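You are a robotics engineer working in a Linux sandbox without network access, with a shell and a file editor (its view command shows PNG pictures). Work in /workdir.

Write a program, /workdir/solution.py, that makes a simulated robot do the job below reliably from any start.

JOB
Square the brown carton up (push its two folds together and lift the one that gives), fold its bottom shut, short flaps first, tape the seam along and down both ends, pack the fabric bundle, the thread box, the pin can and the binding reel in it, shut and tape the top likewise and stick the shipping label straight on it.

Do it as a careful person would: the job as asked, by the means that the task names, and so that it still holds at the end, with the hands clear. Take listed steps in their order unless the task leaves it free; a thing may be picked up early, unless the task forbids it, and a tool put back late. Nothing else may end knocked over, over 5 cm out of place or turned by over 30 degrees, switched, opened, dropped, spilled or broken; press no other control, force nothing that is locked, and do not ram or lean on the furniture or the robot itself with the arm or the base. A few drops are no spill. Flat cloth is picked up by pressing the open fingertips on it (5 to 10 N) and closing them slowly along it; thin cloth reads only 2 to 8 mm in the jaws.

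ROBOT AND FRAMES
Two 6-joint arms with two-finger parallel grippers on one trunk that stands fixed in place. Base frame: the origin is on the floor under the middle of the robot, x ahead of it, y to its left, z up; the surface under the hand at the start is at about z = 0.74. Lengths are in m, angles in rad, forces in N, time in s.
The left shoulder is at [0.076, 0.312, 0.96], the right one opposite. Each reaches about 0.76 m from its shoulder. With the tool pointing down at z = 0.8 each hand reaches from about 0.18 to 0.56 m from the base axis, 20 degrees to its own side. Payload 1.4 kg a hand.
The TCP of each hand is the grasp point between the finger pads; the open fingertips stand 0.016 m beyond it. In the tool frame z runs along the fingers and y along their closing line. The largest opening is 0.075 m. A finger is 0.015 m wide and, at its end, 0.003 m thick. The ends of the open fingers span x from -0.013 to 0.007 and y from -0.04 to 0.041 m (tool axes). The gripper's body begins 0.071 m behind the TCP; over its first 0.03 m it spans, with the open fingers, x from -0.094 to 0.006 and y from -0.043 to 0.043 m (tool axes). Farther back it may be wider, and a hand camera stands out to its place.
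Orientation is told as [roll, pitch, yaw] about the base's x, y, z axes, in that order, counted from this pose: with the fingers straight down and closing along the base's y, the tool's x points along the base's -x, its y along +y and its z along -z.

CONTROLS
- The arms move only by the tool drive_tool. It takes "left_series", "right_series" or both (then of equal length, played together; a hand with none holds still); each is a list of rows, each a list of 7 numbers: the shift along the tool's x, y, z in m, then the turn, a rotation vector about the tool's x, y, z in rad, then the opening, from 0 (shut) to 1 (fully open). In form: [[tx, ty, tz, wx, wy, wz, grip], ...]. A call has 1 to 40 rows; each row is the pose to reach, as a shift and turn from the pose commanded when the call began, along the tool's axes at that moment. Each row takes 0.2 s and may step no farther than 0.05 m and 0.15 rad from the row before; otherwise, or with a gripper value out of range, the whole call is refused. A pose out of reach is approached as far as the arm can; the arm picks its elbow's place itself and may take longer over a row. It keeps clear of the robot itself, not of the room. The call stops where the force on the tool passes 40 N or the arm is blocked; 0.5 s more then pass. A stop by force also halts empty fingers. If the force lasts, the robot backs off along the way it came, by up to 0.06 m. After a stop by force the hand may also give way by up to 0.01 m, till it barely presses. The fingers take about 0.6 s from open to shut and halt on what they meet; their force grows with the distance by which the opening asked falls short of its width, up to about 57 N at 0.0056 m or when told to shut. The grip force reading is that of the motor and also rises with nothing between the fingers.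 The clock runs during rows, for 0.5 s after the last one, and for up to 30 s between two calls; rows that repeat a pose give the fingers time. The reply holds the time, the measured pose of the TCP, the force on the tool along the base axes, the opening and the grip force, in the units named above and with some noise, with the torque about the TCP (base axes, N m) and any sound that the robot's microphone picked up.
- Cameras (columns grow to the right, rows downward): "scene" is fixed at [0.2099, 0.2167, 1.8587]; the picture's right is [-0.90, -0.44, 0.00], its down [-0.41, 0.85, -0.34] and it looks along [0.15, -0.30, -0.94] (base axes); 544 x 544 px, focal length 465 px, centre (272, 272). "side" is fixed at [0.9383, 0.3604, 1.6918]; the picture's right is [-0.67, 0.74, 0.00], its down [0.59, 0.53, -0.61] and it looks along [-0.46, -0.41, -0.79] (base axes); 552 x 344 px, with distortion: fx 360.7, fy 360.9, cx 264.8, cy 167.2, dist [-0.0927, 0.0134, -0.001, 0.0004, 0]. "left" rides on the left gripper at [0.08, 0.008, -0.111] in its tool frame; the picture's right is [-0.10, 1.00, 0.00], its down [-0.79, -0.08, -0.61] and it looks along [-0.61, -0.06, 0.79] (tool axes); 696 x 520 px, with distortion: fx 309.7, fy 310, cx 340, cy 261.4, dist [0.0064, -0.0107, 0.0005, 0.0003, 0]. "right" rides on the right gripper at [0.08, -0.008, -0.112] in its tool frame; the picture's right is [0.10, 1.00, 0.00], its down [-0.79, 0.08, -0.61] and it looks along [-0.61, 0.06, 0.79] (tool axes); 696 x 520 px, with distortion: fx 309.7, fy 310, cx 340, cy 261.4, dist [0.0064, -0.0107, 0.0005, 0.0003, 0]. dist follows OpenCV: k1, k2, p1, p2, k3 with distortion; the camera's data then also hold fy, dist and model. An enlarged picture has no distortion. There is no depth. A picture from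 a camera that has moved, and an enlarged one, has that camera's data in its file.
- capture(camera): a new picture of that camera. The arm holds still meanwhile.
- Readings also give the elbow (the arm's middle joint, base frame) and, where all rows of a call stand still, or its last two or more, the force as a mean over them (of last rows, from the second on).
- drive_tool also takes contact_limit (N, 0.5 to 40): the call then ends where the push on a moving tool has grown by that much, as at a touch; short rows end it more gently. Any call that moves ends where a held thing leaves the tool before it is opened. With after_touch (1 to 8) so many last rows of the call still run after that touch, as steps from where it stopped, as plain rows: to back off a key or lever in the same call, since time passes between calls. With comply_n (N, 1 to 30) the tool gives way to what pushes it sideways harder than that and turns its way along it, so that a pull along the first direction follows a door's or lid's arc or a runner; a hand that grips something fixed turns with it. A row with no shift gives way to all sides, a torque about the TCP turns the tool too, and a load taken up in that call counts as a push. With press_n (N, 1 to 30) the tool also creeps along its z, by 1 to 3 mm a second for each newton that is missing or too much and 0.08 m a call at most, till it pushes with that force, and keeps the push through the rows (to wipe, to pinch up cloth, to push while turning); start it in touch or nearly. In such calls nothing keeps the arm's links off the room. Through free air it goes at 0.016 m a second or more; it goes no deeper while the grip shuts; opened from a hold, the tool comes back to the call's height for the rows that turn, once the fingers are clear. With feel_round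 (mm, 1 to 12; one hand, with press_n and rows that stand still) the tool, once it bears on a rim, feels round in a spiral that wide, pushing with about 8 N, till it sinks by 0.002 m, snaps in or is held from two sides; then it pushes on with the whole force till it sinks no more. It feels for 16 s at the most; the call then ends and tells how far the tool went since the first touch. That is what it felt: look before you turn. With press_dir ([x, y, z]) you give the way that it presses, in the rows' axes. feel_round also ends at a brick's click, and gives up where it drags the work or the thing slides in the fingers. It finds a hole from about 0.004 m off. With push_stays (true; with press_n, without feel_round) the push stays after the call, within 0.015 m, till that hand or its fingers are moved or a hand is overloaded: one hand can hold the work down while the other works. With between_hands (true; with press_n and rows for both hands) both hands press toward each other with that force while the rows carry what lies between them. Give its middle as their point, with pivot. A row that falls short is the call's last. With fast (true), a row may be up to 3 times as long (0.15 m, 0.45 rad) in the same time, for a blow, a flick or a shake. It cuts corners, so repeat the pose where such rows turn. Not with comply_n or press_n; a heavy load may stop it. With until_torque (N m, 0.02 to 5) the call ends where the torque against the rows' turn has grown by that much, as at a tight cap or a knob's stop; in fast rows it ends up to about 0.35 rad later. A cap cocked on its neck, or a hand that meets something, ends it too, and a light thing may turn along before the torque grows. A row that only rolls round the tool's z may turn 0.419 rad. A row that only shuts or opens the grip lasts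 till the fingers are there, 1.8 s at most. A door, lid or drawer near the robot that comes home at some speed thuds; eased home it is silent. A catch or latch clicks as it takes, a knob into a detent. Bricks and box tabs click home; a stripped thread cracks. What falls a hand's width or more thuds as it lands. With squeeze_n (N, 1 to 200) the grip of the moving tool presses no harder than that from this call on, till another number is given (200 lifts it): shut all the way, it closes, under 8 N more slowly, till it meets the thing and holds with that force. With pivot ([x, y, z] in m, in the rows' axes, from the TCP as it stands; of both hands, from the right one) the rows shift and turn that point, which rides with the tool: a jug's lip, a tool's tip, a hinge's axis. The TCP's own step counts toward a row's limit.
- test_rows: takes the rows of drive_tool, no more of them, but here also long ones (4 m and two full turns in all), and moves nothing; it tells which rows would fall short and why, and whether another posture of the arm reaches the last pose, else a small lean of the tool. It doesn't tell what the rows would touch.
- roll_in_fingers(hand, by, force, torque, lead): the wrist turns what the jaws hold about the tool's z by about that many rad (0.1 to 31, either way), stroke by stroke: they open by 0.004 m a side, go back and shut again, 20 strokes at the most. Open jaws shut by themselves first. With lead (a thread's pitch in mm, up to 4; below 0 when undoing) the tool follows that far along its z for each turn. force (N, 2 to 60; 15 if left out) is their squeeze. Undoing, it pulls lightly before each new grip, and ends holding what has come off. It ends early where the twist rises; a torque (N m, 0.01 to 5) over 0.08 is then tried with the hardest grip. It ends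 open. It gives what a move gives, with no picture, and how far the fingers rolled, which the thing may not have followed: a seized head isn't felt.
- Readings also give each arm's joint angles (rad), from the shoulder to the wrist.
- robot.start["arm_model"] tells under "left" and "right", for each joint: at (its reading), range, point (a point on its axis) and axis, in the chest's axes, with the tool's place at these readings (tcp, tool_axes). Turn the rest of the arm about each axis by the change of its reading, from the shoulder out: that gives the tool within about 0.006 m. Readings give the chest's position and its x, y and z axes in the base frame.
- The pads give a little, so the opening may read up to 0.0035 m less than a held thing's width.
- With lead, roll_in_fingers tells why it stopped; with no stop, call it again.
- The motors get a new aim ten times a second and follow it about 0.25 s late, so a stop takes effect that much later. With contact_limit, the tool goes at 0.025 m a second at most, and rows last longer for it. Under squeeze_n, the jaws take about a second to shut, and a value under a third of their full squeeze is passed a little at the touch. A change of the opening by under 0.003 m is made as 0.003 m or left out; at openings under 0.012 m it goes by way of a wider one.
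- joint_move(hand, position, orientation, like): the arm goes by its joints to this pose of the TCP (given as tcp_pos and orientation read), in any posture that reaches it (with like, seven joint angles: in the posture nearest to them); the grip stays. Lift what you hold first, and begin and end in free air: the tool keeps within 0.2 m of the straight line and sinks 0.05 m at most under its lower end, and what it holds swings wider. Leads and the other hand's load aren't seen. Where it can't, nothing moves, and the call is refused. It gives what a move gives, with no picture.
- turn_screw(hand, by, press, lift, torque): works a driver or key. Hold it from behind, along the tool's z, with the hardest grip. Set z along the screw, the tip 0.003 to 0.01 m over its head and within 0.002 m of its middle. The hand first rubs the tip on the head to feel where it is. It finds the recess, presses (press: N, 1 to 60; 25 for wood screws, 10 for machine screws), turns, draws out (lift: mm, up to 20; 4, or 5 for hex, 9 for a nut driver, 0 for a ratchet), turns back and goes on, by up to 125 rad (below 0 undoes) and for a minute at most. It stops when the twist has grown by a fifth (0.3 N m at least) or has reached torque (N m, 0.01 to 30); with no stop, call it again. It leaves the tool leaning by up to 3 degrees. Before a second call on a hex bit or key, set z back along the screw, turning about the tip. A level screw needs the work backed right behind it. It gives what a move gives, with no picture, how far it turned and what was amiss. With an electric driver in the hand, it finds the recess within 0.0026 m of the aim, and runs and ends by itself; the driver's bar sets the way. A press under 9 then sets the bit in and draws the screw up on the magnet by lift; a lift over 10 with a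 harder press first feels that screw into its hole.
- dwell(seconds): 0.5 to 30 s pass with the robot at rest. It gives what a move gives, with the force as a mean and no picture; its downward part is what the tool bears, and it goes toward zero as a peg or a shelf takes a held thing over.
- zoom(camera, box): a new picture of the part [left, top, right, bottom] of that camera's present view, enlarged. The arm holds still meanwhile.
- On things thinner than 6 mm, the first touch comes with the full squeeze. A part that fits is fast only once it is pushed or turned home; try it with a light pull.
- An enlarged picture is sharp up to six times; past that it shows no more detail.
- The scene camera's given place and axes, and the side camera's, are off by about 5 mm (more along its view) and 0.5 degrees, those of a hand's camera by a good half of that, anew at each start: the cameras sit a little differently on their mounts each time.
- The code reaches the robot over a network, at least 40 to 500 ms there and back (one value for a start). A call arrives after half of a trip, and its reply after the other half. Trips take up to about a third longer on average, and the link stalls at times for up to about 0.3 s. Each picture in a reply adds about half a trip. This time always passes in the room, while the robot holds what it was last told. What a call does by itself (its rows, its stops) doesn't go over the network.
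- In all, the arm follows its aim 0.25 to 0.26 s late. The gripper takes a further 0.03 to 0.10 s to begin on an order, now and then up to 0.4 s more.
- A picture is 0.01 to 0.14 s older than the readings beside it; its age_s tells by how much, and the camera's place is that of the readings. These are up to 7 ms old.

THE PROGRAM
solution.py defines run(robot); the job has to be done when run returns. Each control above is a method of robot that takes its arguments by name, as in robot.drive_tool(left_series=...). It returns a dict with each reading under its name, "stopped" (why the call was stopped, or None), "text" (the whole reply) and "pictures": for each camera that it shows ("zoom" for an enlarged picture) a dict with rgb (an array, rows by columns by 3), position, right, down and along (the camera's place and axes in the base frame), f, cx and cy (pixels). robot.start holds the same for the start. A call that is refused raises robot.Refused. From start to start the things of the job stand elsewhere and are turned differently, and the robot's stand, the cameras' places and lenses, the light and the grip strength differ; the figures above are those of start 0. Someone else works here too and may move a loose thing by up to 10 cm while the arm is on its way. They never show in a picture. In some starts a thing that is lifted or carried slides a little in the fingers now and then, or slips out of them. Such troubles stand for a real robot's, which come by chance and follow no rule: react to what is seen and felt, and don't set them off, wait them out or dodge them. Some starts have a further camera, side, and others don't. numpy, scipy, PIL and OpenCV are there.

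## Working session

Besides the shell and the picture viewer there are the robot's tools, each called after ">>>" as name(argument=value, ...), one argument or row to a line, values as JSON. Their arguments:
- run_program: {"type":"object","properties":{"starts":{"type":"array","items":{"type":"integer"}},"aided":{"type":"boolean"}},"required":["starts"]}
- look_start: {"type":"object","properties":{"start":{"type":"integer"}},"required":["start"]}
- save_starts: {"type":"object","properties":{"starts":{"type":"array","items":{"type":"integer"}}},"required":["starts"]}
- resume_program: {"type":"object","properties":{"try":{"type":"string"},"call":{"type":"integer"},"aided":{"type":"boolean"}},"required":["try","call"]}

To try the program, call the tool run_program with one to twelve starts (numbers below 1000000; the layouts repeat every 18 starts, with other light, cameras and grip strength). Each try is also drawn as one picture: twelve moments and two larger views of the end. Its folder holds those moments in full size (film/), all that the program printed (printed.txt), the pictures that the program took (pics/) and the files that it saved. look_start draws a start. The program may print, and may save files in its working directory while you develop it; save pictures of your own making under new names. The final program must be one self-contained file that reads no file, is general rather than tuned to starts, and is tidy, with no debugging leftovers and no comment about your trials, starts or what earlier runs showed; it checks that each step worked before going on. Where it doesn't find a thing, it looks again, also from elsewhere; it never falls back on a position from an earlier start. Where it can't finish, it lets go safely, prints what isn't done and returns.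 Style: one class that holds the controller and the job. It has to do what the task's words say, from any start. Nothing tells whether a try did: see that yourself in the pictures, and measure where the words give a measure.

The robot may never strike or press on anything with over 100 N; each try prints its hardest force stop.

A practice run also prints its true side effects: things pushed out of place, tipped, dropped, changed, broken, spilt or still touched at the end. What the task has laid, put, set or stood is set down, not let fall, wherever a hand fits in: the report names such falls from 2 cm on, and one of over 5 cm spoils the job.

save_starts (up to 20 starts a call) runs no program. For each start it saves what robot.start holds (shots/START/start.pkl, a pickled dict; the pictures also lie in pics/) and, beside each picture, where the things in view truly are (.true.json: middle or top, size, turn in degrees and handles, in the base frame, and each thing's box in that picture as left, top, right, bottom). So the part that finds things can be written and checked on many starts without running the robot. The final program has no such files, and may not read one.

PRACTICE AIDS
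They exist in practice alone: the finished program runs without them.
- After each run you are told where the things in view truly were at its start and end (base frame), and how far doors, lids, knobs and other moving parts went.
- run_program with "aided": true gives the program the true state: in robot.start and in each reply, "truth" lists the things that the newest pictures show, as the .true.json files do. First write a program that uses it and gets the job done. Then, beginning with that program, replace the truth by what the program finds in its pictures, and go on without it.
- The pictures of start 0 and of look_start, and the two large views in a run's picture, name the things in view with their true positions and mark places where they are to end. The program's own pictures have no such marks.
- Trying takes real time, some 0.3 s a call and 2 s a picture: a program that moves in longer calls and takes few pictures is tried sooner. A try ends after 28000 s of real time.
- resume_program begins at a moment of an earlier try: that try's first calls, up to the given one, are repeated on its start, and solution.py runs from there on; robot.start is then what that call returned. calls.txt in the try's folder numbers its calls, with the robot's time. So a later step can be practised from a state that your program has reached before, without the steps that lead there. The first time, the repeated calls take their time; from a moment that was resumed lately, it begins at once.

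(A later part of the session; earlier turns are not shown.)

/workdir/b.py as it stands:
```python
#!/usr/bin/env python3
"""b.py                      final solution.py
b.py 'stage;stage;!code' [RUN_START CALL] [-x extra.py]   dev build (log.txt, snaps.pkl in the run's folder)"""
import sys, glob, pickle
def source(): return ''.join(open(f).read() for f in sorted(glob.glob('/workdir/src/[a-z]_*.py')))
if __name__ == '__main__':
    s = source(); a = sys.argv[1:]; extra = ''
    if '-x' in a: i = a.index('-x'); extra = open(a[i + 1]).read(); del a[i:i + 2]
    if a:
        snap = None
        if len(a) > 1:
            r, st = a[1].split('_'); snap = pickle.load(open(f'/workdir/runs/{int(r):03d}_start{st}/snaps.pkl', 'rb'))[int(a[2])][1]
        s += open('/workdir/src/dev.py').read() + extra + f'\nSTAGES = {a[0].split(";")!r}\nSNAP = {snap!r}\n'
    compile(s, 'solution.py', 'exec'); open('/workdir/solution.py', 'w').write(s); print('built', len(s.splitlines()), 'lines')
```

```bash
cd /workdir; cat sn.py
```

```text
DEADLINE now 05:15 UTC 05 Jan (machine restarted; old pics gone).
Runs 046/047 (e22.py, lib1 Gun class): tape pays out ('heard: rip' in reply text) when roller is pressed on end wall with 5.5 N (not with 2.8 N), on top with ~3 N down. Pay-out tension tiny (<1 N). Roller soft: .17 N/mm, z and m coupled; roller touches wall at u=.110, top at z=+.018 (read).
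Run 048 (e22.py): tape from wall (6 N) over the edge to u=.017 holds both flaps at 90 after left lifts. 048_start5@121 (log 48 last) = half taped, left lifted.
Run 049: tape is laid only where roller presses >=~3 N (short gaps get filled); 'heard: snap' when roller is ~.12 from last stuck point. Last wall needs left brace on far flap: only has clearance at psi -40..-45 (tip u=0,m=.055, z=-Z+.35rad-.4tang, J6 roll -100). geo.gun_spheres/gun_pose.
PLAN: short flaps+hold at psi -85; far pinch carries to -62; near pinch carries to -42; tape; two-fingertip press rotates to -90; two 90deg two-hand squeeze turns on end walls (tools sweep forward->down).
Runs 050-053 (e24/e25): two-fingertip top rotation slips (gets half). Two-hand squeeze on end walls (SQ, cone 35deg, 7 N) lifts fine but carton slips every time between sweep ph=30 and 35 (cause unknown). 050_start5@147 (log 50 idx 10) = hands beside carton (pose U, half taped, yaw -74), gun lying at (.54,-.35) touches right hand if carton x>.5.
Runs 054/055: KEY: finger EDGE/END on the carton has ~zero friction when tool points down >17deg; finger OUTER FACE (y_tool along wall normal, cone 60) grips at any pitch.
Runs 056/057: outer-face squeeze (cone 47..65, roll 45..90) grips but is a free PIVOT and creeps when swept -> no sweep. Turn over = stage 1 off-centre pivot lift (contact 50 mm toward robot, +15 mm), stage 2 pinch as in stand-up (e29).
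Run 058 (e29.py) TURN OVER WORKS (pivot lift x=.44 z .88->.945, down to (.515,.862); then right pinch of upper top flap; final Ra(92) at x=.53 unreachable -> keep x<=.48 or more tilt).
Run 059: top taped fully with fz=-6 ff, gam 0->55, unbraced carton stays put. Blade crossing the FREE span (gam 24) does NOT cut -> probably needs blade contact on the wall.
Run 060 (cal.py, cal2.py; runs/060_start{9,3,7}/cal.pkl): read error = CONSTANT JOINT OFFSETS (sd ~ .7,1.2,1.2,2,1.7,3 deg) + cam mount (3 mm, 5 along view, .3 deg); residual 1.5 mm/.16deg. Silhouette edge fit of flat carton works -> calibrate at start with hand cams + scene cam, then work in TRUE coords.
Joint friction lag (rad): .005,.013,.011,.008,.008,.008 -> feed forward. Packing: x_tool along carton length, camera over own short flap, tilt ~10 (tip toward camera), grip top 12 mm, m=+-.033.
REAL PROGRAM being written in src/a_kin.py, src/b_vis.py, src/c_ctl.py, src/d_job.py (+ src/dev.py harness); build with b.py.
CTX6: b.py 'stage;stage;!code' [RUN_START CALL] [-x extra.py] = dev build (src/dev.py writes log.txt + snaps.pkl into the run folder; snapshots at each stage start, keyed by call no.); b.py alone = final. dr.py 'stages' [starts] [-v] = dry run (Q=-q quiet; cache /tmp/mapN.pkl).
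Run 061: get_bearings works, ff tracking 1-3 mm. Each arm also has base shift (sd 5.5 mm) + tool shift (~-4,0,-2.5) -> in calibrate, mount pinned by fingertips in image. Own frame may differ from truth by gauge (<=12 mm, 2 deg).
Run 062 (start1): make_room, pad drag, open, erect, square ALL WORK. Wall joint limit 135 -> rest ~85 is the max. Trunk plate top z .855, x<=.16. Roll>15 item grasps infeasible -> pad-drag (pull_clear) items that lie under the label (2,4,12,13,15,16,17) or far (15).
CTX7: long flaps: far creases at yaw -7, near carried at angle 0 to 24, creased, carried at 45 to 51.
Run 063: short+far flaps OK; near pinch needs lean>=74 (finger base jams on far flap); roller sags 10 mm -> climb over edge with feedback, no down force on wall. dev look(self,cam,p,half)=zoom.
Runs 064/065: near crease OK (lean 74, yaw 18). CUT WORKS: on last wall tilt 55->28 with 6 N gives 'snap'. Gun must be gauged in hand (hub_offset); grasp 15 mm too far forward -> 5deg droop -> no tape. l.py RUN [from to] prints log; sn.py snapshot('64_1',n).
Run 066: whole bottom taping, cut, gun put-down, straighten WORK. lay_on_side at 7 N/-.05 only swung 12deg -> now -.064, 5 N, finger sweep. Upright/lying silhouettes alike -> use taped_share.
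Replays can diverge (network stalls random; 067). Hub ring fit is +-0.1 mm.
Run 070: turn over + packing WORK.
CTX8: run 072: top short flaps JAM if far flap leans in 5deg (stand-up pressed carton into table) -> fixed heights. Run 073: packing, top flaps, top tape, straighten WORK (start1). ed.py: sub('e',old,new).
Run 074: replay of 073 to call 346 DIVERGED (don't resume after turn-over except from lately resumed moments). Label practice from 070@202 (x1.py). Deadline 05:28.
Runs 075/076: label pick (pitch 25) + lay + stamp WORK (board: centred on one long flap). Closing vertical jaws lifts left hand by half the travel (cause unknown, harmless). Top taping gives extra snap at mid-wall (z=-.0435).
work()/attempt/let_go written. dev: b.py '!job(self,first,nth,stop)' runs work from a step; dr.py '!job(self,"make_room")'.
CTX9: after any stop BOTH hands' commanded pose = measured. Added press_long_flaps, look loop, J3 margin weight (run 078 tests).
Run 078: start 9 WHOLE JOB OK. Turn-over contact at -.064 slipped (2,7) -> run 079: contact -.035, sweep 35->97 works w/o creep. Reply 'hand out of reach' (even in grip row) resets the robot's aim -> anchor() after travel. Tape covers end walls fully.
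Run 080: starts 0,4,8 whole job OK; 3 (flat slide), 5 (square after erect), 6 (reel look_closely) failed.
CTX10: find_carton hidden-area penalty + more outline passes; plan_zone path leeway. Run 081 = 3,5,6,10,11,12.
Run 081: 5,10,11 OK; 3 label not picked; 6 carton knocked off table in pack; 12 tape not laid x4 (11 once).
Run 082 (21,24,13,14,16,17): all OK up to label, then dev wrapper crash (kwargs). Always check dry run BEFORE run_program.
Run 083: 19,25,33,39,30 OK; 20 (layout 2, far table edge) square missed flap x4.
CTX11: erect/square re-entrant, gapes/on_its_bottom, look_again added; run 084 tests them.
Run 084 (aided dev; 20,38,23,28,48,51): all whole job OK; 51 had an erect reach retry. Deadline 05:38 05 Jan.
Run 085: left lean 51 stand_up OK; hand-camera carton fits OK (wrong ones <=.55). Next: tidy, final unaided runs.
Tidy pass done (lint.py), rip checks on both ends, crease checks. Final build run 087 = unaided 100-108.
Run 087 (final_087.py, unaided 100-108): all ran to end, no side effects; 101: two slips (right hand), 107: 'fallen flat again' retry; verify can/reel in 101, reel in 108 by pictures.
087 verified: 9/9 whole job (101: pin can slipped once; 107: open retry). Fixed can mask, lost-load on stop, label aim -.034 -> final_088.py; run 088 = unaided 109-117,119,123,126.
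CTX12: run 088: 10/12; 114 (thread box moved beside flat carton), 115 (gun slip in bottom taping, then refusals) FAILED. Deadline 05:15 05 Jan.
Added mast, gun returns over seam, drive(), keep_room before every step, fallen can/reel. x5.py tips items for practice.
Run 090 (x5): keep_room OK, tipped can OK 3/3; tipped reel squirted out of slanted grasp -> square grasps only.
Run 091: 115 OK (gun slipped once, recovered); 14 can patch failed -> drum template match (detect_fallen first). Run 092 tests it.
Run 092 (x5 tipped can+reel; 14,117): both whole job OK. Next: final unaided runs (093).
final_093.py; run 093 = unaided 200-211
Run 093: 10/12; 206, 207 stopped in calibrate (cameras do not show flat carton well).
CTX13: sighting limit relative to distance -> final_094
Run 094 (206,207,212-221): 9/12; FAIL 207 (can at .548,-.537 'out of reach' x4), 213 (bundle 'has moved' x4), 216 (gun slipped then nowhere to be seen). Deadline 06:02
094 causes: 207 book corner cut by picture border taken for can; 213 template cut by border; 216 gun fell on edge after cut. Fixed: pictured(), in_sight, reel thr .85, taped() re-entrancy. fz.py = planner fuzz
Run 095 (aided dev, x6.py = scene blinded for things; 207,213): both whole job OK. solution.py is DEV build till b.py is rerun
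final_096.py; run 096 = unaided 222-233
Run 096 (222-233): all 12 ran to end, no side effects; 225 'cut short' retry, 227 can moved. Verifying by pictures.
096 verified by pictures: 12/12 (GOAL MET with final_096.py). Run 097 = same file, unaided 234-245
import b; exec(b.source()+open('src/dev.py').read())
def snapshot(run,n):
    r,st=run.split('_'); s=pickle.load(open(f'runs/{int(r):03d}_start{st}/snaps.pkl','rb'))[n][1]
    P=Packer.__new__(Packer); _,t,d=pickle.loads(zlib.decompress(base64.b64decode(s))); P.__dict__.update(fancy(d)); return P,t
import json, glob
from PIL import Image
def picture(f):
    f=f.rsplit('.',1)[0]; d=json.load(open(f+'.json')); d['rgb']=np.array(Image.open(f+'.png').convert('RGB')); return view_of(d)
def blockgap(balls,blk):
    ax=np.array([unit(v) for v in blk[1:]]); h=norm(blk[1:]); d=abs((balls[:,:3]-blk[0])@ax.T)-h
    return (norm(np.maximum(d,0))-balls[:,3])
def overviews(d):
    """all overviews (4 tiles) of a run folder: {number of last tile: view}"""
    fs=sorted(glob.glob(d+'/pics/*_zoom.json')); js=[json.load(open(f)) for f in fs]; f0=json.load(open(d+'/pics/000_scene.json')); out={}; i=0
    while i+3<len(js):
        if all(abs(j['f']/f0['f']-js[i]['f']/f0['f'])<1e-3 for j in js[i:i+4]) and abs(js[i]['cx']-f0['cx']*js[i]['f']/f0['f'])<2 and abs(js[i]['cy']-f0['cy']*js[i]['f']/f0['f'])<2 and js[i+1]['cx']<js[i]['cx']-99 and js[i+2]['cy']<js[i]['cy']-99:
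            out[int(fs[i+3].split('/')[-1][:3])]=(lambda i=i: view_of({**js[i],'rgb':np.vstack([np.hstack([np.array(Image.open(fs[k][:-4]+'png').convert('RGB')) for k in (r,r+1)]) for r in (i,i+2)])})); i+=4
        else: i+=1
    return out
```

```bash
cd /workdir && sed -n 870,965p solution.py; sed -n 1085,1582p solution.py
```

```text
    R = pointing(inward * cos(52) + slant * sin(52), -slant) @ turn(Z, 90 * SIDE[hand])
    return on(frame, Way(vec(x, 0, z) - inward * (.108 + gap), R, 0, (inward + Z * .1) * push))


def item_grasp(name, yaw, lean):
    """The jaws round an item's upper part."""
    R = turn(Z, yaw) @ DOWN @ turn(Y, lean)
    return Way(Z * (ITEMS[name][2] - .016) - (R @ TIP_TO_TCP) * vec(.5, .5, 0), R, 1)


def lowering(carton, name, grasp):
    """Waypoints that take an item from over the open flaps down to its slot."""
    hand, (x, y, lean) = HANDLER[name], SLOTS[name]
    way = on(lying(0, y, 90 * SIDE[hand] - bearing(grasp.R[:, 0]), 4 * CARD - HALF_HEIGHT), grasp)
    return [above(hand, on(carton, Way(way.p + X * x * share, turn(Y, -lean) @ way.R)), height)
            for share, height in ((0, .18), (0, .12), (.5, .08), (1, .045), (1, .002))]


def gun_grasp(lean, for_taping=False):
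    """The jaws round the gun's handle; for taping, the camera lies over the roll."""
    R = pointing(vec(sin(lean), 0, -cos(lean)), X if for_taping else -X)
    return Way(vec(-.022 if for_taping else -.04, 0, GUN_MIDDLE) - R @ TIP_TO_TCP, R, .8)


def item_grasps(name, *leans):
    return [item_grasp(name, yaw, lean) for lean in leans for yaw in range(0, 360, 30 if name in DRUMS else 180)]


def working_grasps(name):
    """The grasps with which the gun can tape, or the hand with an item fits into the carton."""
    return [gun_grasp(15, True)] if name == GUN else item_grasps(name, 11)


def moving_grasps(name):
    """The grasps with which a thing can be moved about the table."""
    return [gun_grasp(lean) for lean in (15, 25, 35, 0)] if name == GUN else item_grasps(name, 12, -12, -28)


def rolling(carton, grasp, y, z, tilt, force=ZERO):
    """The gun's roller at a point over the seam, with the handle tilted ahead by so much."""
    along, across = vec(0, -sin(tilt), -cos(tilt)), vec(0, -cos(tilt), sin(tilt))
    R = np.column_stack([along, across, -X])
    way = on(Pose(vec(0, y, z) - R @ GUN_ROLLER, R), grasp)
    return on(rim(carton), Way(way.p, way.R, None, force, grasp.R.T @ (GUN_ROLLER - grasp.p)))


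def label_pinch(label, back=0, up=0):
    """The jaws round the label's free end."""
    return on(label, Way(vec(.016 - 1.5 * LABEL_THIRD - back, 0, up), pointing(vec(cos(25), 0, -sin(25)), -Y)))


def laying(spot, grasp, slope, height=0):
    """The label with its far edge in place, sloping up from there to the third that is held."""
    bend = LABEL_THIRD * vec(1.5 - 2 * cos(slope), 0, 2 * sin(slope)) + Z * height
    return on(on(spot, Pose(bend, turn(Y, 20))), shifted(grasp, X * LABEL_THIRD / 2))


def stamp(spot, x, z, down=0):
    """The open right hand across the label."""
    return on(spot, Way(vec(x, 0, z), pointing(vec(-.6, .15, -1), -X), .6, -Z * down))


def stamps(spot, *places):
    """Waypoints that press the label on at these places along it."""
    return [stamp(spot, x, *step) for x in places for step in ((.012, 0), (0, 0), (0, 9), (0, 9), (0, 0), (.012, 0))]


def require(condition, complaint):
    if not condition:
        raise RuntimeError(complaint)


class Packer:
    """The controller of both arms, what it knows of the table, and the job."""

    def __init__(self, robot):
        self.robot = robot
        self.readings = dict(robot.start)
        self.arm_error = {hand: np.zeros(12) for hand in SIDE}
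        self.lag = {hand: np.zeros(6) for hand in SIDE}
        self.load = dict.fromkeys(SIDE)  # the name of what a hand carries, and the grasp on it
        self.way, self.sent, self.adrift = {}, {}, set()
        self.take_over()
        views = {camera: view_of(robot.start['pictures'][camera]) for camera in ('scene', *SIDE)}
        self.mount = {hand: on(inverse(self.pose(hand)), Pose(*views[hand][:2])) for hand in SIDE}
        self.whole, self.scene_error = views['scene'], np.zeros(6)
        self.sounds = ''
        self.things, self.last_seen, self.taken_from = {}, {}, {}
        self.carton = self.edge = self.room = self.zone = None
        self.bench = self.flat_spot = self.gun_spot = None
        self.room_made = False

    # ------------------------------------------------------------ moving

    def call(self, control, **arguments):
        """Uses one of the robot's controls, and keeps the readings and sounds that come back."""
        """Moves both hands through the waypoints that each maker gives for a hand."""
        self.move(*[{hand: maker(hand) for hand in SIDE} for maker in makers], **options)

    def grip(self, hands, opening, newtons=200):
        self.move({hand: self.way[hand]._replace(grip=opening) for hand in hands}, squeeze_n=newtons)

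    def posts(self, *skipped):
        """Cylinders that cover the trunk and all that is on the table."""
        posts = [TRUNK]
        posts += [carried(pose, POSTS[name]) for name, pose in self.things.items() if name not in skipped]
        if self.carton and 'carton' not in skipped:
            posts.append(carton_posts(self.carton))
        return np.vstack(posts)

    def balls(self, hand, q, grip):
        """Balls that cover an arm and its load."""
        balls = arm_balls(hand, q, grip)
        if not self.load[hand]:
            return balls
        name, grasp = self.load[hand]
        return np.vstack([balls, carried(on(forward(hand, q), inverse(grasp)), BALLS[name])])

    def route(self, hand, goal, other_way):
        """Waypoints that lead a hand by its joints to a goal without touching anything."""
        start, posts = self.way[hand], self.posts()
        grip = max(start.grip, goal.grip or 0)
        other = self.balls(OTHER[hand], solve(OTHER[hand], other_way), 1)

        def room(q):
            balls = self.balls(hand, q, grip)
            return min((balls[:, 2] - balls[:, 3]).min() - TABLE, post_gap(balls, posts),
                       ball_gap(balls, other) - .02)

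        ends = [(q, room(q)) for q in (solve(hand, start), solve(hand, goal))]

        def shortfall(vias):
            knots = [ends[0][0], *[solve(hand, via) for via in vias], ends[1][0]]
            path = np.vstack([np.linspace(a, b, int(abs(b - a).max() / .1) + 3) for a, b in zip(knots, knots[1:])])
            return max(min(.03, *[free - .004 + .08 * norm(q - end) for end, free in ends]) - room(q) for q in path)

        def lifted(way, up, back):
            return eased(hand, Way(way.p + Z * up - outward(hand, way.p) * back, way.R))

        middle = Way(*forward(hand, (ends[0][0] + ends[1][0]) / 2))
        choices = [[]] + [[lifted(way, up, back) for way in ways]
                          for up, back in ((.04, 0), (.05, .05), (.1, .02), (.1, .1), (.16, .06), (.2, 0), (.22, .1))
                          for ways in ([goal], [start], [start, goal], [start, middle, goal])]
        tried = []
        for vias in choices:
            if not vias or margin(hand, *vias) > 0:
                tried.append((shortfall(vias), vias))
                if tried[-1][0] <= 0:
                    break
        lack, vias = min(tried, key=lambda pair: pair[0])
        require(lack < .022, f'there is no free way for the {hand} hand')
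        return [*vias, goal]

    def travel(self, **goals):
        """Takes hands through free air to their goals."""
        routes = {hand: self.route(hand, goal, goals.get(OTHER[hand], self.way[OTHER[hand]]))
                  for hand, goal in goals.items()}
        self.move(*[{hand: route[min(i, len(route) - 1)] for hand, route in routes.items()}
                    for i in range(max(map(len, routes.values())))],
                  step=.03 if any(self.load[hand] for hand in goals) else .045, by_joints=True)
        for hand in goals:
            if hand in self.adrift or not self.arrived([hand], .012):
                self.anchor(hand)
            require(self.arrived([hand], .03), f'the {hand} hand is held up')

    def anchor(self, hand):
        """Tells an arm its aim outright, since rows only add to the aim that it has."""
        tcp = self.tcp(hand, self.sent[hand])
        with contextlib.suppress(self.robot.Refused):
            self.call('joint_move', hand=hand, position=tcp.p.tolist(),
                      orientation=Rotation.from_matrix(tcp.R @ DOWN).as_euler('xyz').tolist(),
                      like=np.insert(self.sent[hand][:6], 2, 0).tolist())
            self.adrift.discard(hand)

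    def park(self, *hands):
        """Takes hands out of the scene camera's view of the table."""
        away = {hand: parked(hand) for hand in hands or SIDE if norm(self.way[hand].p - parked(hand).p) > .001}
        if away:
            self.travel(**away)

    # ------------------------------------------------------------ seeing

    def zoom(self, *box):
        return self.call('zoom', camera='scene', box=[int(v) for v in box])['pictures']['zoom']

    def close_up(self, point, half):
        """The scene camera's enlarged view of what lies this far round a point."""
        size = vec(*self.whole.image.shape[1::-1])
        reach = size / size.min() * min(half * self.whole.focal[0] / norm(self.whole.p - point), size.min() / 2)
        middle = np.clip(project(self.whole, point), reach, size - reach)
        return nudged(view_of(self.zoom(*(middle - reach), *(middle + reach))), self.scene_error)

    def overview(self):
        """The scene camera's whole view, put together from its enlarged quarters."""
        rows, columns = (n // 2 for n in self.whole.image.shape[:2])
        tiles = [[self.zoom(x, y, x + columns, y + rows) for x in (0, columns)] for y in (0, rows)]
        rgb = np.vstack([np.hstack([tile['rgb'] for tile in row]) for row in tiles])
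        return nudged(view_of({**tiles[0][0], 'rgb': rgb}), self.scene_error)

    def hand_view(self, hand):
        view = view_of(self.call('capture', camera=hand)['pictures'][hand])
        return view._replace(**on(self.pose(hand), self.mount[hand])._asdict())

    def unhidden(self, view):
        """The mask of the pixels that no arm hides."""
        mask = np.ones(view.image.shape[:2], np.uint8)
        for hand in SIDE:
            balls = self.balls(hand, solve(hand, self.pose(hand)), self.opening(hand) / JAWS)
            depths = (balls[:, :3] - view.p) @ view.R[:, 2]
            for pixel, depth, radius in zip(project(view, balls[:, :3]), depths, balls[:, 3]):
                if depth > .07:
                    cv2.circle(mask, tuple(map(int, pixel)), int((radius + .003) * view.focal[0] / depth) + 6, 0, -1)
        return mask

    def in_sight(self, posts):
        """Whether the scene camera's picture takes in these cylinders, with a little to spare."""
        rims = [posts[:, :3] + Z * TABLE + way * (posts[:, 3:] + .015) for way in (X, Y, -X, -Y)]
        pixels = project(self.whole, np.vstack(rims))
        return ((pixels > 0) & (pixels < self.whole.image.shape[1::-1])).all()

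    def over_table(self, points):
        """How far points lie behind the table's edge."""
        return points[..., 0] - self.edge[0] - self.edge[1] * points[..., 1]

    def usable(self, view):
        """The mask of the pixels in which brown card can be told from what lies behind it."""
        pixels = np.dstack(np.indices(view.image.shape[:2])[::-1]).astype(float)
        return self.unhidden(view) * (self.over_table(ground(view, pixels, TABLE)) > .008)

    def viewpoints(self, hand, target, count):
        """Poses from which a hand's camera sees a target: the highest, and others as unlike as can be."""
        posts, mount, found = self.posts(), self.mount[hand], []
        sight = mount.R @ unit(vec(0, -.25, 1))
        swing = bearing(outward(hand, target))
        for pitch, swerve, roll, distance in itertools.product(
                (0, -20, -40, -55), (-35, 0, 35), (-100, -50, 0, 50, 100), (.3, .38)):
            R = turn(Z, swing) @ turn(Y, pitch) @ turn(X, swerve) @ DOWN @ turn(Z, roll)
            way = Way(target - R @ (mount.p + sight * distance), R, 1)
            balls = hand_balls(way, 1)
            if (margin(hand, way) > .15 and (R @ sight)[2] < -.6 and way.p[0] > .27 and balls[:, 0].max() < .66
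                    and balls[:, 2].min() > TABLE + .12 and post_gap(balls, posts) > .04):
                found.append((solve(hand, way) * vec(1, 1, 1, 1.5, 2, 1), way))
        chosen = sorted(found, key=lambda pair: -place(pair[1], mount.p)[2])[:1]
        while len(chosen) < min(count, len(found)):
            chosen.append(max(found, key=lambda pair: min(norm(pair[0] - q) for q, _ in chosen)))
        return [way for _, way in sorted(chosen, key=lambda pair: pair[0][5])]

    def note(self, name, view, middle, half):
        """Looks for a thing outside the carton, and keeps its pose if it is seen."""
        if self.carton and self.carton.down == SHUT:
            outline = cv2.convexHull(np.int32(project(view, CORNERS @ panels(self.carton)).reshape(-1, 2)))
            view = view._replace(image=cv2.fillConvexPoly(view.image.copy(), outline, (0, 0, 0)))
        if pose := name in DRUMS and detect_fallen(name, view, middle, half):
            self.things[name], self.last_seen[name] = pose, None
        elif pose := detect(name, view, middle, half):
            self.things[name], self.last_seen[name] = pose, view
        return pose

    def fallen(self, name):
        """Whether a thing lies on its rim, so that no view of its top is kept."""
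        return self.last_seen[name] is None

    def survey(self, names):
        """Finds things anywhere on the table, if need be with a hand's camera."""
        self.park()
        view = self.overview()
        for name in [name for name in names if not self.note(name, view, *WORKTOP)]:
            self.search(name)
        return view

    def search(self, name):
        """Looks for a thing with the hands' cameras, first where it last was."""
        for hand in sorted(SIDE, key=lambda hand: hand != HANDLER[name]):
            targets = [self.things[name].p] if name in self.things else []
            for target in targets + [vec(x, y * SIDE[hand], TABLE) for y in (.5, .3, .1) for x in (.42, .58)]:
                for way in self.viewpoints(hand, target, 1):
                    self.travel(**{hand: way})
                    if self.note(name, self.hand_view(hand), target, vec(.28, .28)):
                        return self.park()
            self.park()
        raise RuntimeError(f'the {name} is nowhere to be seen')

    def find(self, name):
        """Where a thing is now."""
        before = self.things.get(name)
        if not (before and self.note(name, self.close_up(before.p, .2), before.p, vec(.2, .2))):
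            self.survey([name])
        return self.things[name]

    def look_closely(self, hand, name):
        """Corrects a thing's place by the hand's camera, and tells by how much."""
        view, before = self.hand_view(hand), self.things[name]
        if self.fallen(name):
            require(now := self.note(name, view, before.p, vec(.08, .08)), f'the {name} has moved')
            self.things[name] = Pose(now.p, before.R)
< truncated lines 296-327 >
...it should')
        return self.carton

    def map_table(self):
        """Finds the things, the table's edge and the flat carton."""
        view = self.survey([*ITEMS, GUN, LABEL])
        self.edge = table_edge(plan_of(view, *WORKTOP, TABLE))
        middle = (self.things[GUN].p[1] + self.things[LABEL].p[1]) / 2
        self.find_carton(on_its_side(self.edge[0] + .15, middle, 0, 2), anywhere=True)

    def map_room(self):
        """Notes how much bare table lies round each spot; the hands' cameras show the table's ends."""
        plan = plan_of(self.overview(), *WORKTOP, TABLE)
        free = clear(plan.image)
        points = plan.corner + np.dstack(np.indices(free.shape)) / 1000
        ends = {hand: vec(.5, .5 * SIDE[hand], TABLE) for hand in SIDE}
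        self.travel(**{hand: self.viewpoints(hand, end, 1)[0] for hand, end in ends.items()})
        for hand, end in ends.items():
            free |= clear(plan_of(self.hand_view(hand), *WORKTOP, TABLE).image) & (norm(points - end[:2]) < .25)
        self.park()
        free, depth = free.astype(np.uint8), self.over_table(points)
        for x, y, _, radius in self.posts(LABEL):
            cv2.circle(free, tuple(map(int, (vec(x, y) - plan.corner)[::-1] * 1000)), int(radius * 1000) + 30, 1, -1)
        free = (cv2.morphologyEx(free, cv2.MORPH_CLOSE, disc(9)) * (depth < .03) | free) * (depth > 0) * (depth < .45)
        self.room = Plan(plan.corner, cv2.distanceTransform(free, cv2.DIST_L2, 3) / 1000)

    def sighting(self, view, reaches):
        """The flat carton's outline in a view whose pose is only roughly known, or None."""
        def shape(x):
            return blocks_on(on(view, inverse(nudged(view, x))), blocks)

        blocks = panels(self.carton)
        usable = cv2.morphologyEx(bare(view.image).astype(np.uint8), cv2.MORPH_DILATE, disc(5))
        x, match = fit_outline(view, shape, vec(.02, .02, .02, .08, .08, .08), *card_edges(view), usable, reaches)
        good = abs(misses(view, edge_points(shape(x)), match)) < 1.5
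        likely = norm(x[:3]) < max(.05, .15 * norm(view.p - self.carton.p)) and norm(x[3:]) < .26
        sound = likely and good.sum() > max(40, .7 * len(good))
        return [part[good] for part in match] if sound else None

    def calibrate(self):
        """Finds the joints' offsets and the cameras' errors from views of the flat carton."""
        sights = []
        for hand in SIDE:
            for way in self.viewpoints(hand, self.carton.p, 8):
                self.travel(**{hand: way})
                sights.append((hand, self.read_joints(hand), self.hand_view(hand)))
            self.park()
        before = self.carton
        require(norm(self.find_carton(before).p - before.p) < .003, 'the carton has moved')
        sights = [(*sight, self.sighting(sight[2], (36, 24, 14, 7, 3, 3))) for sight in sights]
        sights = [sight for sight in sights if sight[3]]
        scene = self.close_up(self.carton.p, .25)
        scene_match = self.sighting(scene, (6, 3, 3))
        require(scene_match and all(sum(s[0] == hand for s in sights) > 3 for hand in SIDE),
                'the cameras do not show the flat carton well')
        lens = vec(.002, .002, .004, .005, .005, .005)
        arm = np.r_[np.radians([.7, 1, 1.2, 2, 1.7, 3]), [.005] * 3, [.004] * 3, lens]
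        spread = np.r_[.1, .1, 20, lens * 2, arm, arm]
        own = {hand: [view._replace(**self.mount[hand]._asdict()) for h, _, view, _ in sights if h == hand]
               for hand in SIDE}
        tips = {hand: fingertips(views, project(views[0], OPEN_TIPS)) for hand, views in own.items()}

        def errors(x):
            arms = dict(zip(SIDE, np.split(x[9:], 2)))
            points = edge_points(panels(changed(self.carton, *x[:3])))
            pixels = [misses(nudged(scene, x[3:9]), points, scene_match) / 3]
            cameras = {hand: nudged(own[hand][0], arms[hand][12:]) for hand in SIDE}
            pixels += [misses(on(truly(hand, q, arms[hand]), cameras[hand]), points, match) / 3
                       for hand, q, _, match in sights]
            pixels += [(project(cameras[hand], OPEN_TIPS) - tips[hand]).ravel() for hand in SIDE]
            return np.r_[np.concatenate(pixels), x / spread]

        x = least_squares(errors, np.zeros(len(spread)), x_scale=spread, max_nfev=20).x
        self.scene_error = x[3:9]
        for hand, error in zip(SIDE, np.split(x[9:], 2)):
            self.arm_error[hand], self.mount[hand] = error[:12], nudged(self.mount[hand], error[12:])

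    # ------------------------------------------------------------ loose things

    def room_round(self, posts):
        """How far cylinders stay from the table's edge and from what is no part of the job."""
        return (sample(self.room.image, (posts[:, :2] - self.room.corner)[:, ::-1] * 1000) - posts[:, 3]).min()

    def comfort(self, name, pose, grasp, posts):
        """How well a grasp on a thing can be reached, up to 1; below 0 it cannot."""
        way = on(pose, grasp)
        reach = margin(HANDLER[name], way, shifted(way, Z * HOVER)) / .15
        if reach < 0:
            return -np.inf
        balls = hand_balls(way, way.grip)
        return min(reach, post_gap(balls, posts) / .01, ((balls[:, 2] - balls[:, 3]).min() - TABLE) / .004, 1)

    def best_grasp(self, name, grasps):
        """The comfort of the best of these grasps on a thing, and that grasp."""
        posts = self.posts(name)
        if self.fallen(name):  # on its rim, it rolls out of jaws that close at a slant to its axis
            grasps = [grasp for axis in (Y, X) for grasp in grasps if abs(grasp.R[:, 1] @ axis) > cos(10)]
        return max(((self.comfort(name, self.things[name], grasp, posts), grasp) for grasp in grasps),
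                   key=lambda pair: pair[0])

    def kept_free(self, name):
        """Cylinders that cover where a thing must not lie: the work zone and, for an item, the gun's place."""
        if name == GUN:
            return self.zone
        return np.vstack([self.zone, carried(self.gun_spot, POSTS[GUN] + vec(0, 0, 0, .015))])

    def best_spot(self, name, grasp, *ignored):
        """A free place outside the work zone to set a thing down, and to take it from for its use."""
        posts, grasps = self.posts(name, *ignored), working_grasps(name)
        later_grasps = grasps[::1 + len(grasps) // 6]
        taken = np.vstack([posts, self.kept_free(name)])
        items, spots = self.posts(name, 'carton'), []
        for x, y, yaw in itertools.product(np.arange(.3, .68, .02), np.arange(.1, .74, .02) * SIDE[HANDLER[name]],
                                           range(0, 360, 10 if name == GUN else 30)):
            spot = lying(x, y, yaw)
            covered = carried(spot, POSTS[name])
            free = min(self.room_round(covered), level_gap(covered, taken), .025) / .025
            if free > 0 and (free := min(free, self.comfort(name, spot, grasp, posts))) > 0:
                free = min(free, max(self.comfort(name, spot, later, posts) for later in later_grasps))
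                if free > 0:
                    apart = 5 * min(level_gap(covered, items), .04)
                    spots.append((free + apart + .2 * self.in_sight(covered) - abs(y) / 3, spot))
        require(spots, f'there is no room for the {name}')
        return max(spots, key=lambda pair: pair[0])[1]

    def pick(self, name, grasps):
        """Lifts a thing that has just been found."""
        hand, width = HANDLER[name], HANDLE_WIDTH if name == GUN else ITEMS[name][1]
        comfort, grasp = self.best_grasp(name, grasps)
        require(comfort > -.5, f'the {name} cannot be grasped where it lies')
        for _ in range(3):
            self.travel(**{hand: shifted(on(self.things[name], grasp), Z * HOVER)})
            if self.look_closely(hand, name) < .009:
                break
        way = on(self.things[name], grasp)
        self.go(hand, shifted(way, Z * HOVER * .8), way, step=.012)
        self.grip([hand], 0, 200 if name == GUN else 12)
        slack = .032 if self.fallen(name) else .009
        require(abs(self.opening(hand) - width + .003) < slack, f'the jaws have missed the {name}')
        self.taken_from[hand] = self.things.pop(name)
        held = on(inverse(self.taken_from[hand]), self.pose(hand))
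        self.load[hand] = name, shifted(grasp, grasp.R @ ((held.p - grasp.p) @ grasp.R * vec(1, 0, 1)))
        self.go(hand, shifted(way, Z * HOVER, grip=0), step=.012)

    def gauge_gun(self):
        """Corrects the grasp on the gun by how far it is seen to have slid and sagged in the jaws."""
        grasp = self.load['right'][1]
        offset = hub_offset(on(grasp, on(inverse(self.pose('right')), self.hand_view('right'))))
        require(offset is not None and norm(offset) < .03, 'the tape gun sits badly in the jaws')
        pivot = place(grasp, TIP_TO_TCP) - X * offset[0]
        R = rotation(Y * offset[2] / (GUN_HUB - pivot)[0])
        self.load['right'] = GUN, on(Pose(GUN_HUB - R @ (GUN_HUB + offset), R), grasp)

    def put(self, hand, spot):
        """Sets what a hand carries down on the table."""
        name, grasp = self.load[hand]
        way = on(spot, grasp)._replace(grip=0)
        self.travel(**{hand: shifted(way, Z * HOVER)})
        self.go(hand, way, step=.01)
        self.load[hand], self.things[name] = None, spot
        self.go(hand, way)
        self.grip([hand], grasp.grip)
        self.go(hand, shifted(self.way[hand], Z * HOVER))

    def drag(self, start, goal, spots):
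        """Slides a thing to a goal with the back of a fingertip on each of these spots of it."""
        def spot(hand, share):
            return place(between(start, goal, share), spots[hand])

        def pads(share, height, down, pull=0):
            return {hand: pad(hand, spot(hand, share) + Z * height,
                              np.tanh((spot(hand, 1) - spot(hand, 0)) / .01) * pull - Z * down) for hand in spots}

        self.travel(**pads(0, .03, 0))
        self.move(pads(0, 0, 0), pads(0, 0, 4), *[pads(share / 4, 0, 4, 2.2) for share in range(1, 5)],
                  pads(1, 0, 4), step=.01)
        self.move(pads(1, .03, 0))

    def pull_clear(self, name):
        """Slides an item that lies too far out, or too near to something, to where it can be grasped."""
        def merit(goal):
            path = np.vstack([carried(between(item, goal, share / 4), POSTS[name]) for share in range(1, 5)])
            if level_gap(path, others) < leeway or self.room_round(path) < 0:
                return -np.inf
            comfort = max(self.comfort(name, goal, grasp, others) for grasp in moving_grasps(name))
            return max(comfort, -5) + .3 * (level_gap(path[-3:], self.zone) > .01) - 3 * norm(goal.p - item.p)

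        item, others = self.things[name], self.posts(name, 'carton' if self.carton.skew < 3 else None)
        leeway = min(level_gap(carried(item, POSTS[name]), others) - .003, .005)
        goal = max((on(item, lying(far * cos(angle), far * sin(angle), 0, 0))
                    for far in (.04, .07, .1, .13) for angle in range(0, 360, 15)), key=merit)
        self.drag(item, goal, {HANDLER[name]: Z * ITEMS[name][2]})
        self.things[name] = goal
        self.park()

    def relocate(self, name):
        """Moves a thing out of the work zone, to where it lies well for its use."""
        self.find(name)
        comfort, grasp = self.best_grasp(name, moving_grasps(name))
        if comfort < .3 and name in ITEMS:
            return self.pull_clear(name)
        spot = self.best_spot(name, grasp)
        self.pick(name, [grasp])
        self.put(HANDLER[name], spot)
        self.park()

    def fetch(self, name):
        """Lifts a thing with a grasp that suits its use."""
        for _ in range(4):
            self.find(name)
            if self.best_grasp(name, working_grasps(name))[0] > .3:
                break
            self.relocate(name)
        self.pick(name, working_grasps(name))

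    # ------------------------------------------------------------ the job

    def plan_zone(self):
        """Chooses where to open the carton and where to work on it, clear of the label's feeder."""
        feeder = carried(self.things[LABEL], POSTS[LABEL])
        sheet = np.array([(x, y, 0, .025) for x in np.linspace(-.103, .103, 6) for y in np.linspace(-.163, .163, 9)])
        hands = np.array([(0, .24, 0, .05), (0, -.22, 0, .05), (.06, -.23, 0, .05)])
        tumble = np.array([(x, y, 0, .04) for x in (-.04, .03, .1) for y in (-.07, 0, .07)])
        start = lying(*self.carton.p[:2], heading(self.carton))
        leeway = .02 - min(level_gap(carried(start, sheet), feeder), .015)

        def swept(flat):
            return np.vstack([carried(between(start, flat, share / 6), sheet) for share in range(7)])

        def merit(flat):
            free = min(level_gap(carried(flat, sheet), feeder), level_gap(swept(flat), feeder) + leeway,
                       post_gap(hand_balls(poke(flat, .19, 0), .5), feeder) + .005,
                       self.over_table(carried(flat, hands)).min() - .03)
            return min(free, .02) * 10 - norm((flat.p[:2] - (.48, .01)) * (2, 1))

        def bench_merit(bench):
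            crease = solve('left', long_pinch(standing(*bench.p[:2], CREASE_YAW, down=SHUT), FAR, 84))
            free = min(level_gap(carried(bench, tumble), feeder), post_gap(arm_balls('left', crease, 0), feeder) + .005)
            return min(free, .025) * 10 + bench.p[1]

        self.flat_spot = max((lying(x, y, 0) for x in np.arange(.43, .51, .01) for y in np.arange(-.11, .06, .01)),
                             key=merit)
        self.bench = max((lying(.455, y, 0) for y in np.arange(-.11, -.015, .01)), key=bench_merit)
        self.zone = np.vstack([(*self.bench.p, .19), carried(self.flat_spot, hands), swept(self.flat_spot)])

    def clear_zone(self, names, slack):
        """Moves away those of these things that reach farther than the slack into the work zone."""
        for name in names * 3:
            if level_gap(carried(self.things[name], POSTS[name]), self.kept_free(name)) < -slack:
                self.relocate(name)
                self.find(name)

    def make_room(self):
        """Clears the work zone of items, and lays the gun ready for taping."""
        self.survey([*ITEMS, GUN])
        self.plan_zone()
        self.gun_spot = self.best_spot(GUN, self.best_grasp(GUN, moving_grasps(GUN))[1], *ITEMS)
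        self.clear_zone([*ITEMS], .005)
        self.relocate(GUN)
        self.gun_spot, self.room_made = self.things[GUN], True

    def keep_room(self):
        """Sees where the loose things are now, since they may have been moved into the work zone."""
        self.park()
        view, names = self.overview(), [name for name in self.things if name != LABEL]
        self.clear_zone([name for name in names if self.note(name, view, self.things[name].p, vec(.25, .25))], .02)

    def slide_carton(self, goal, spots):
```

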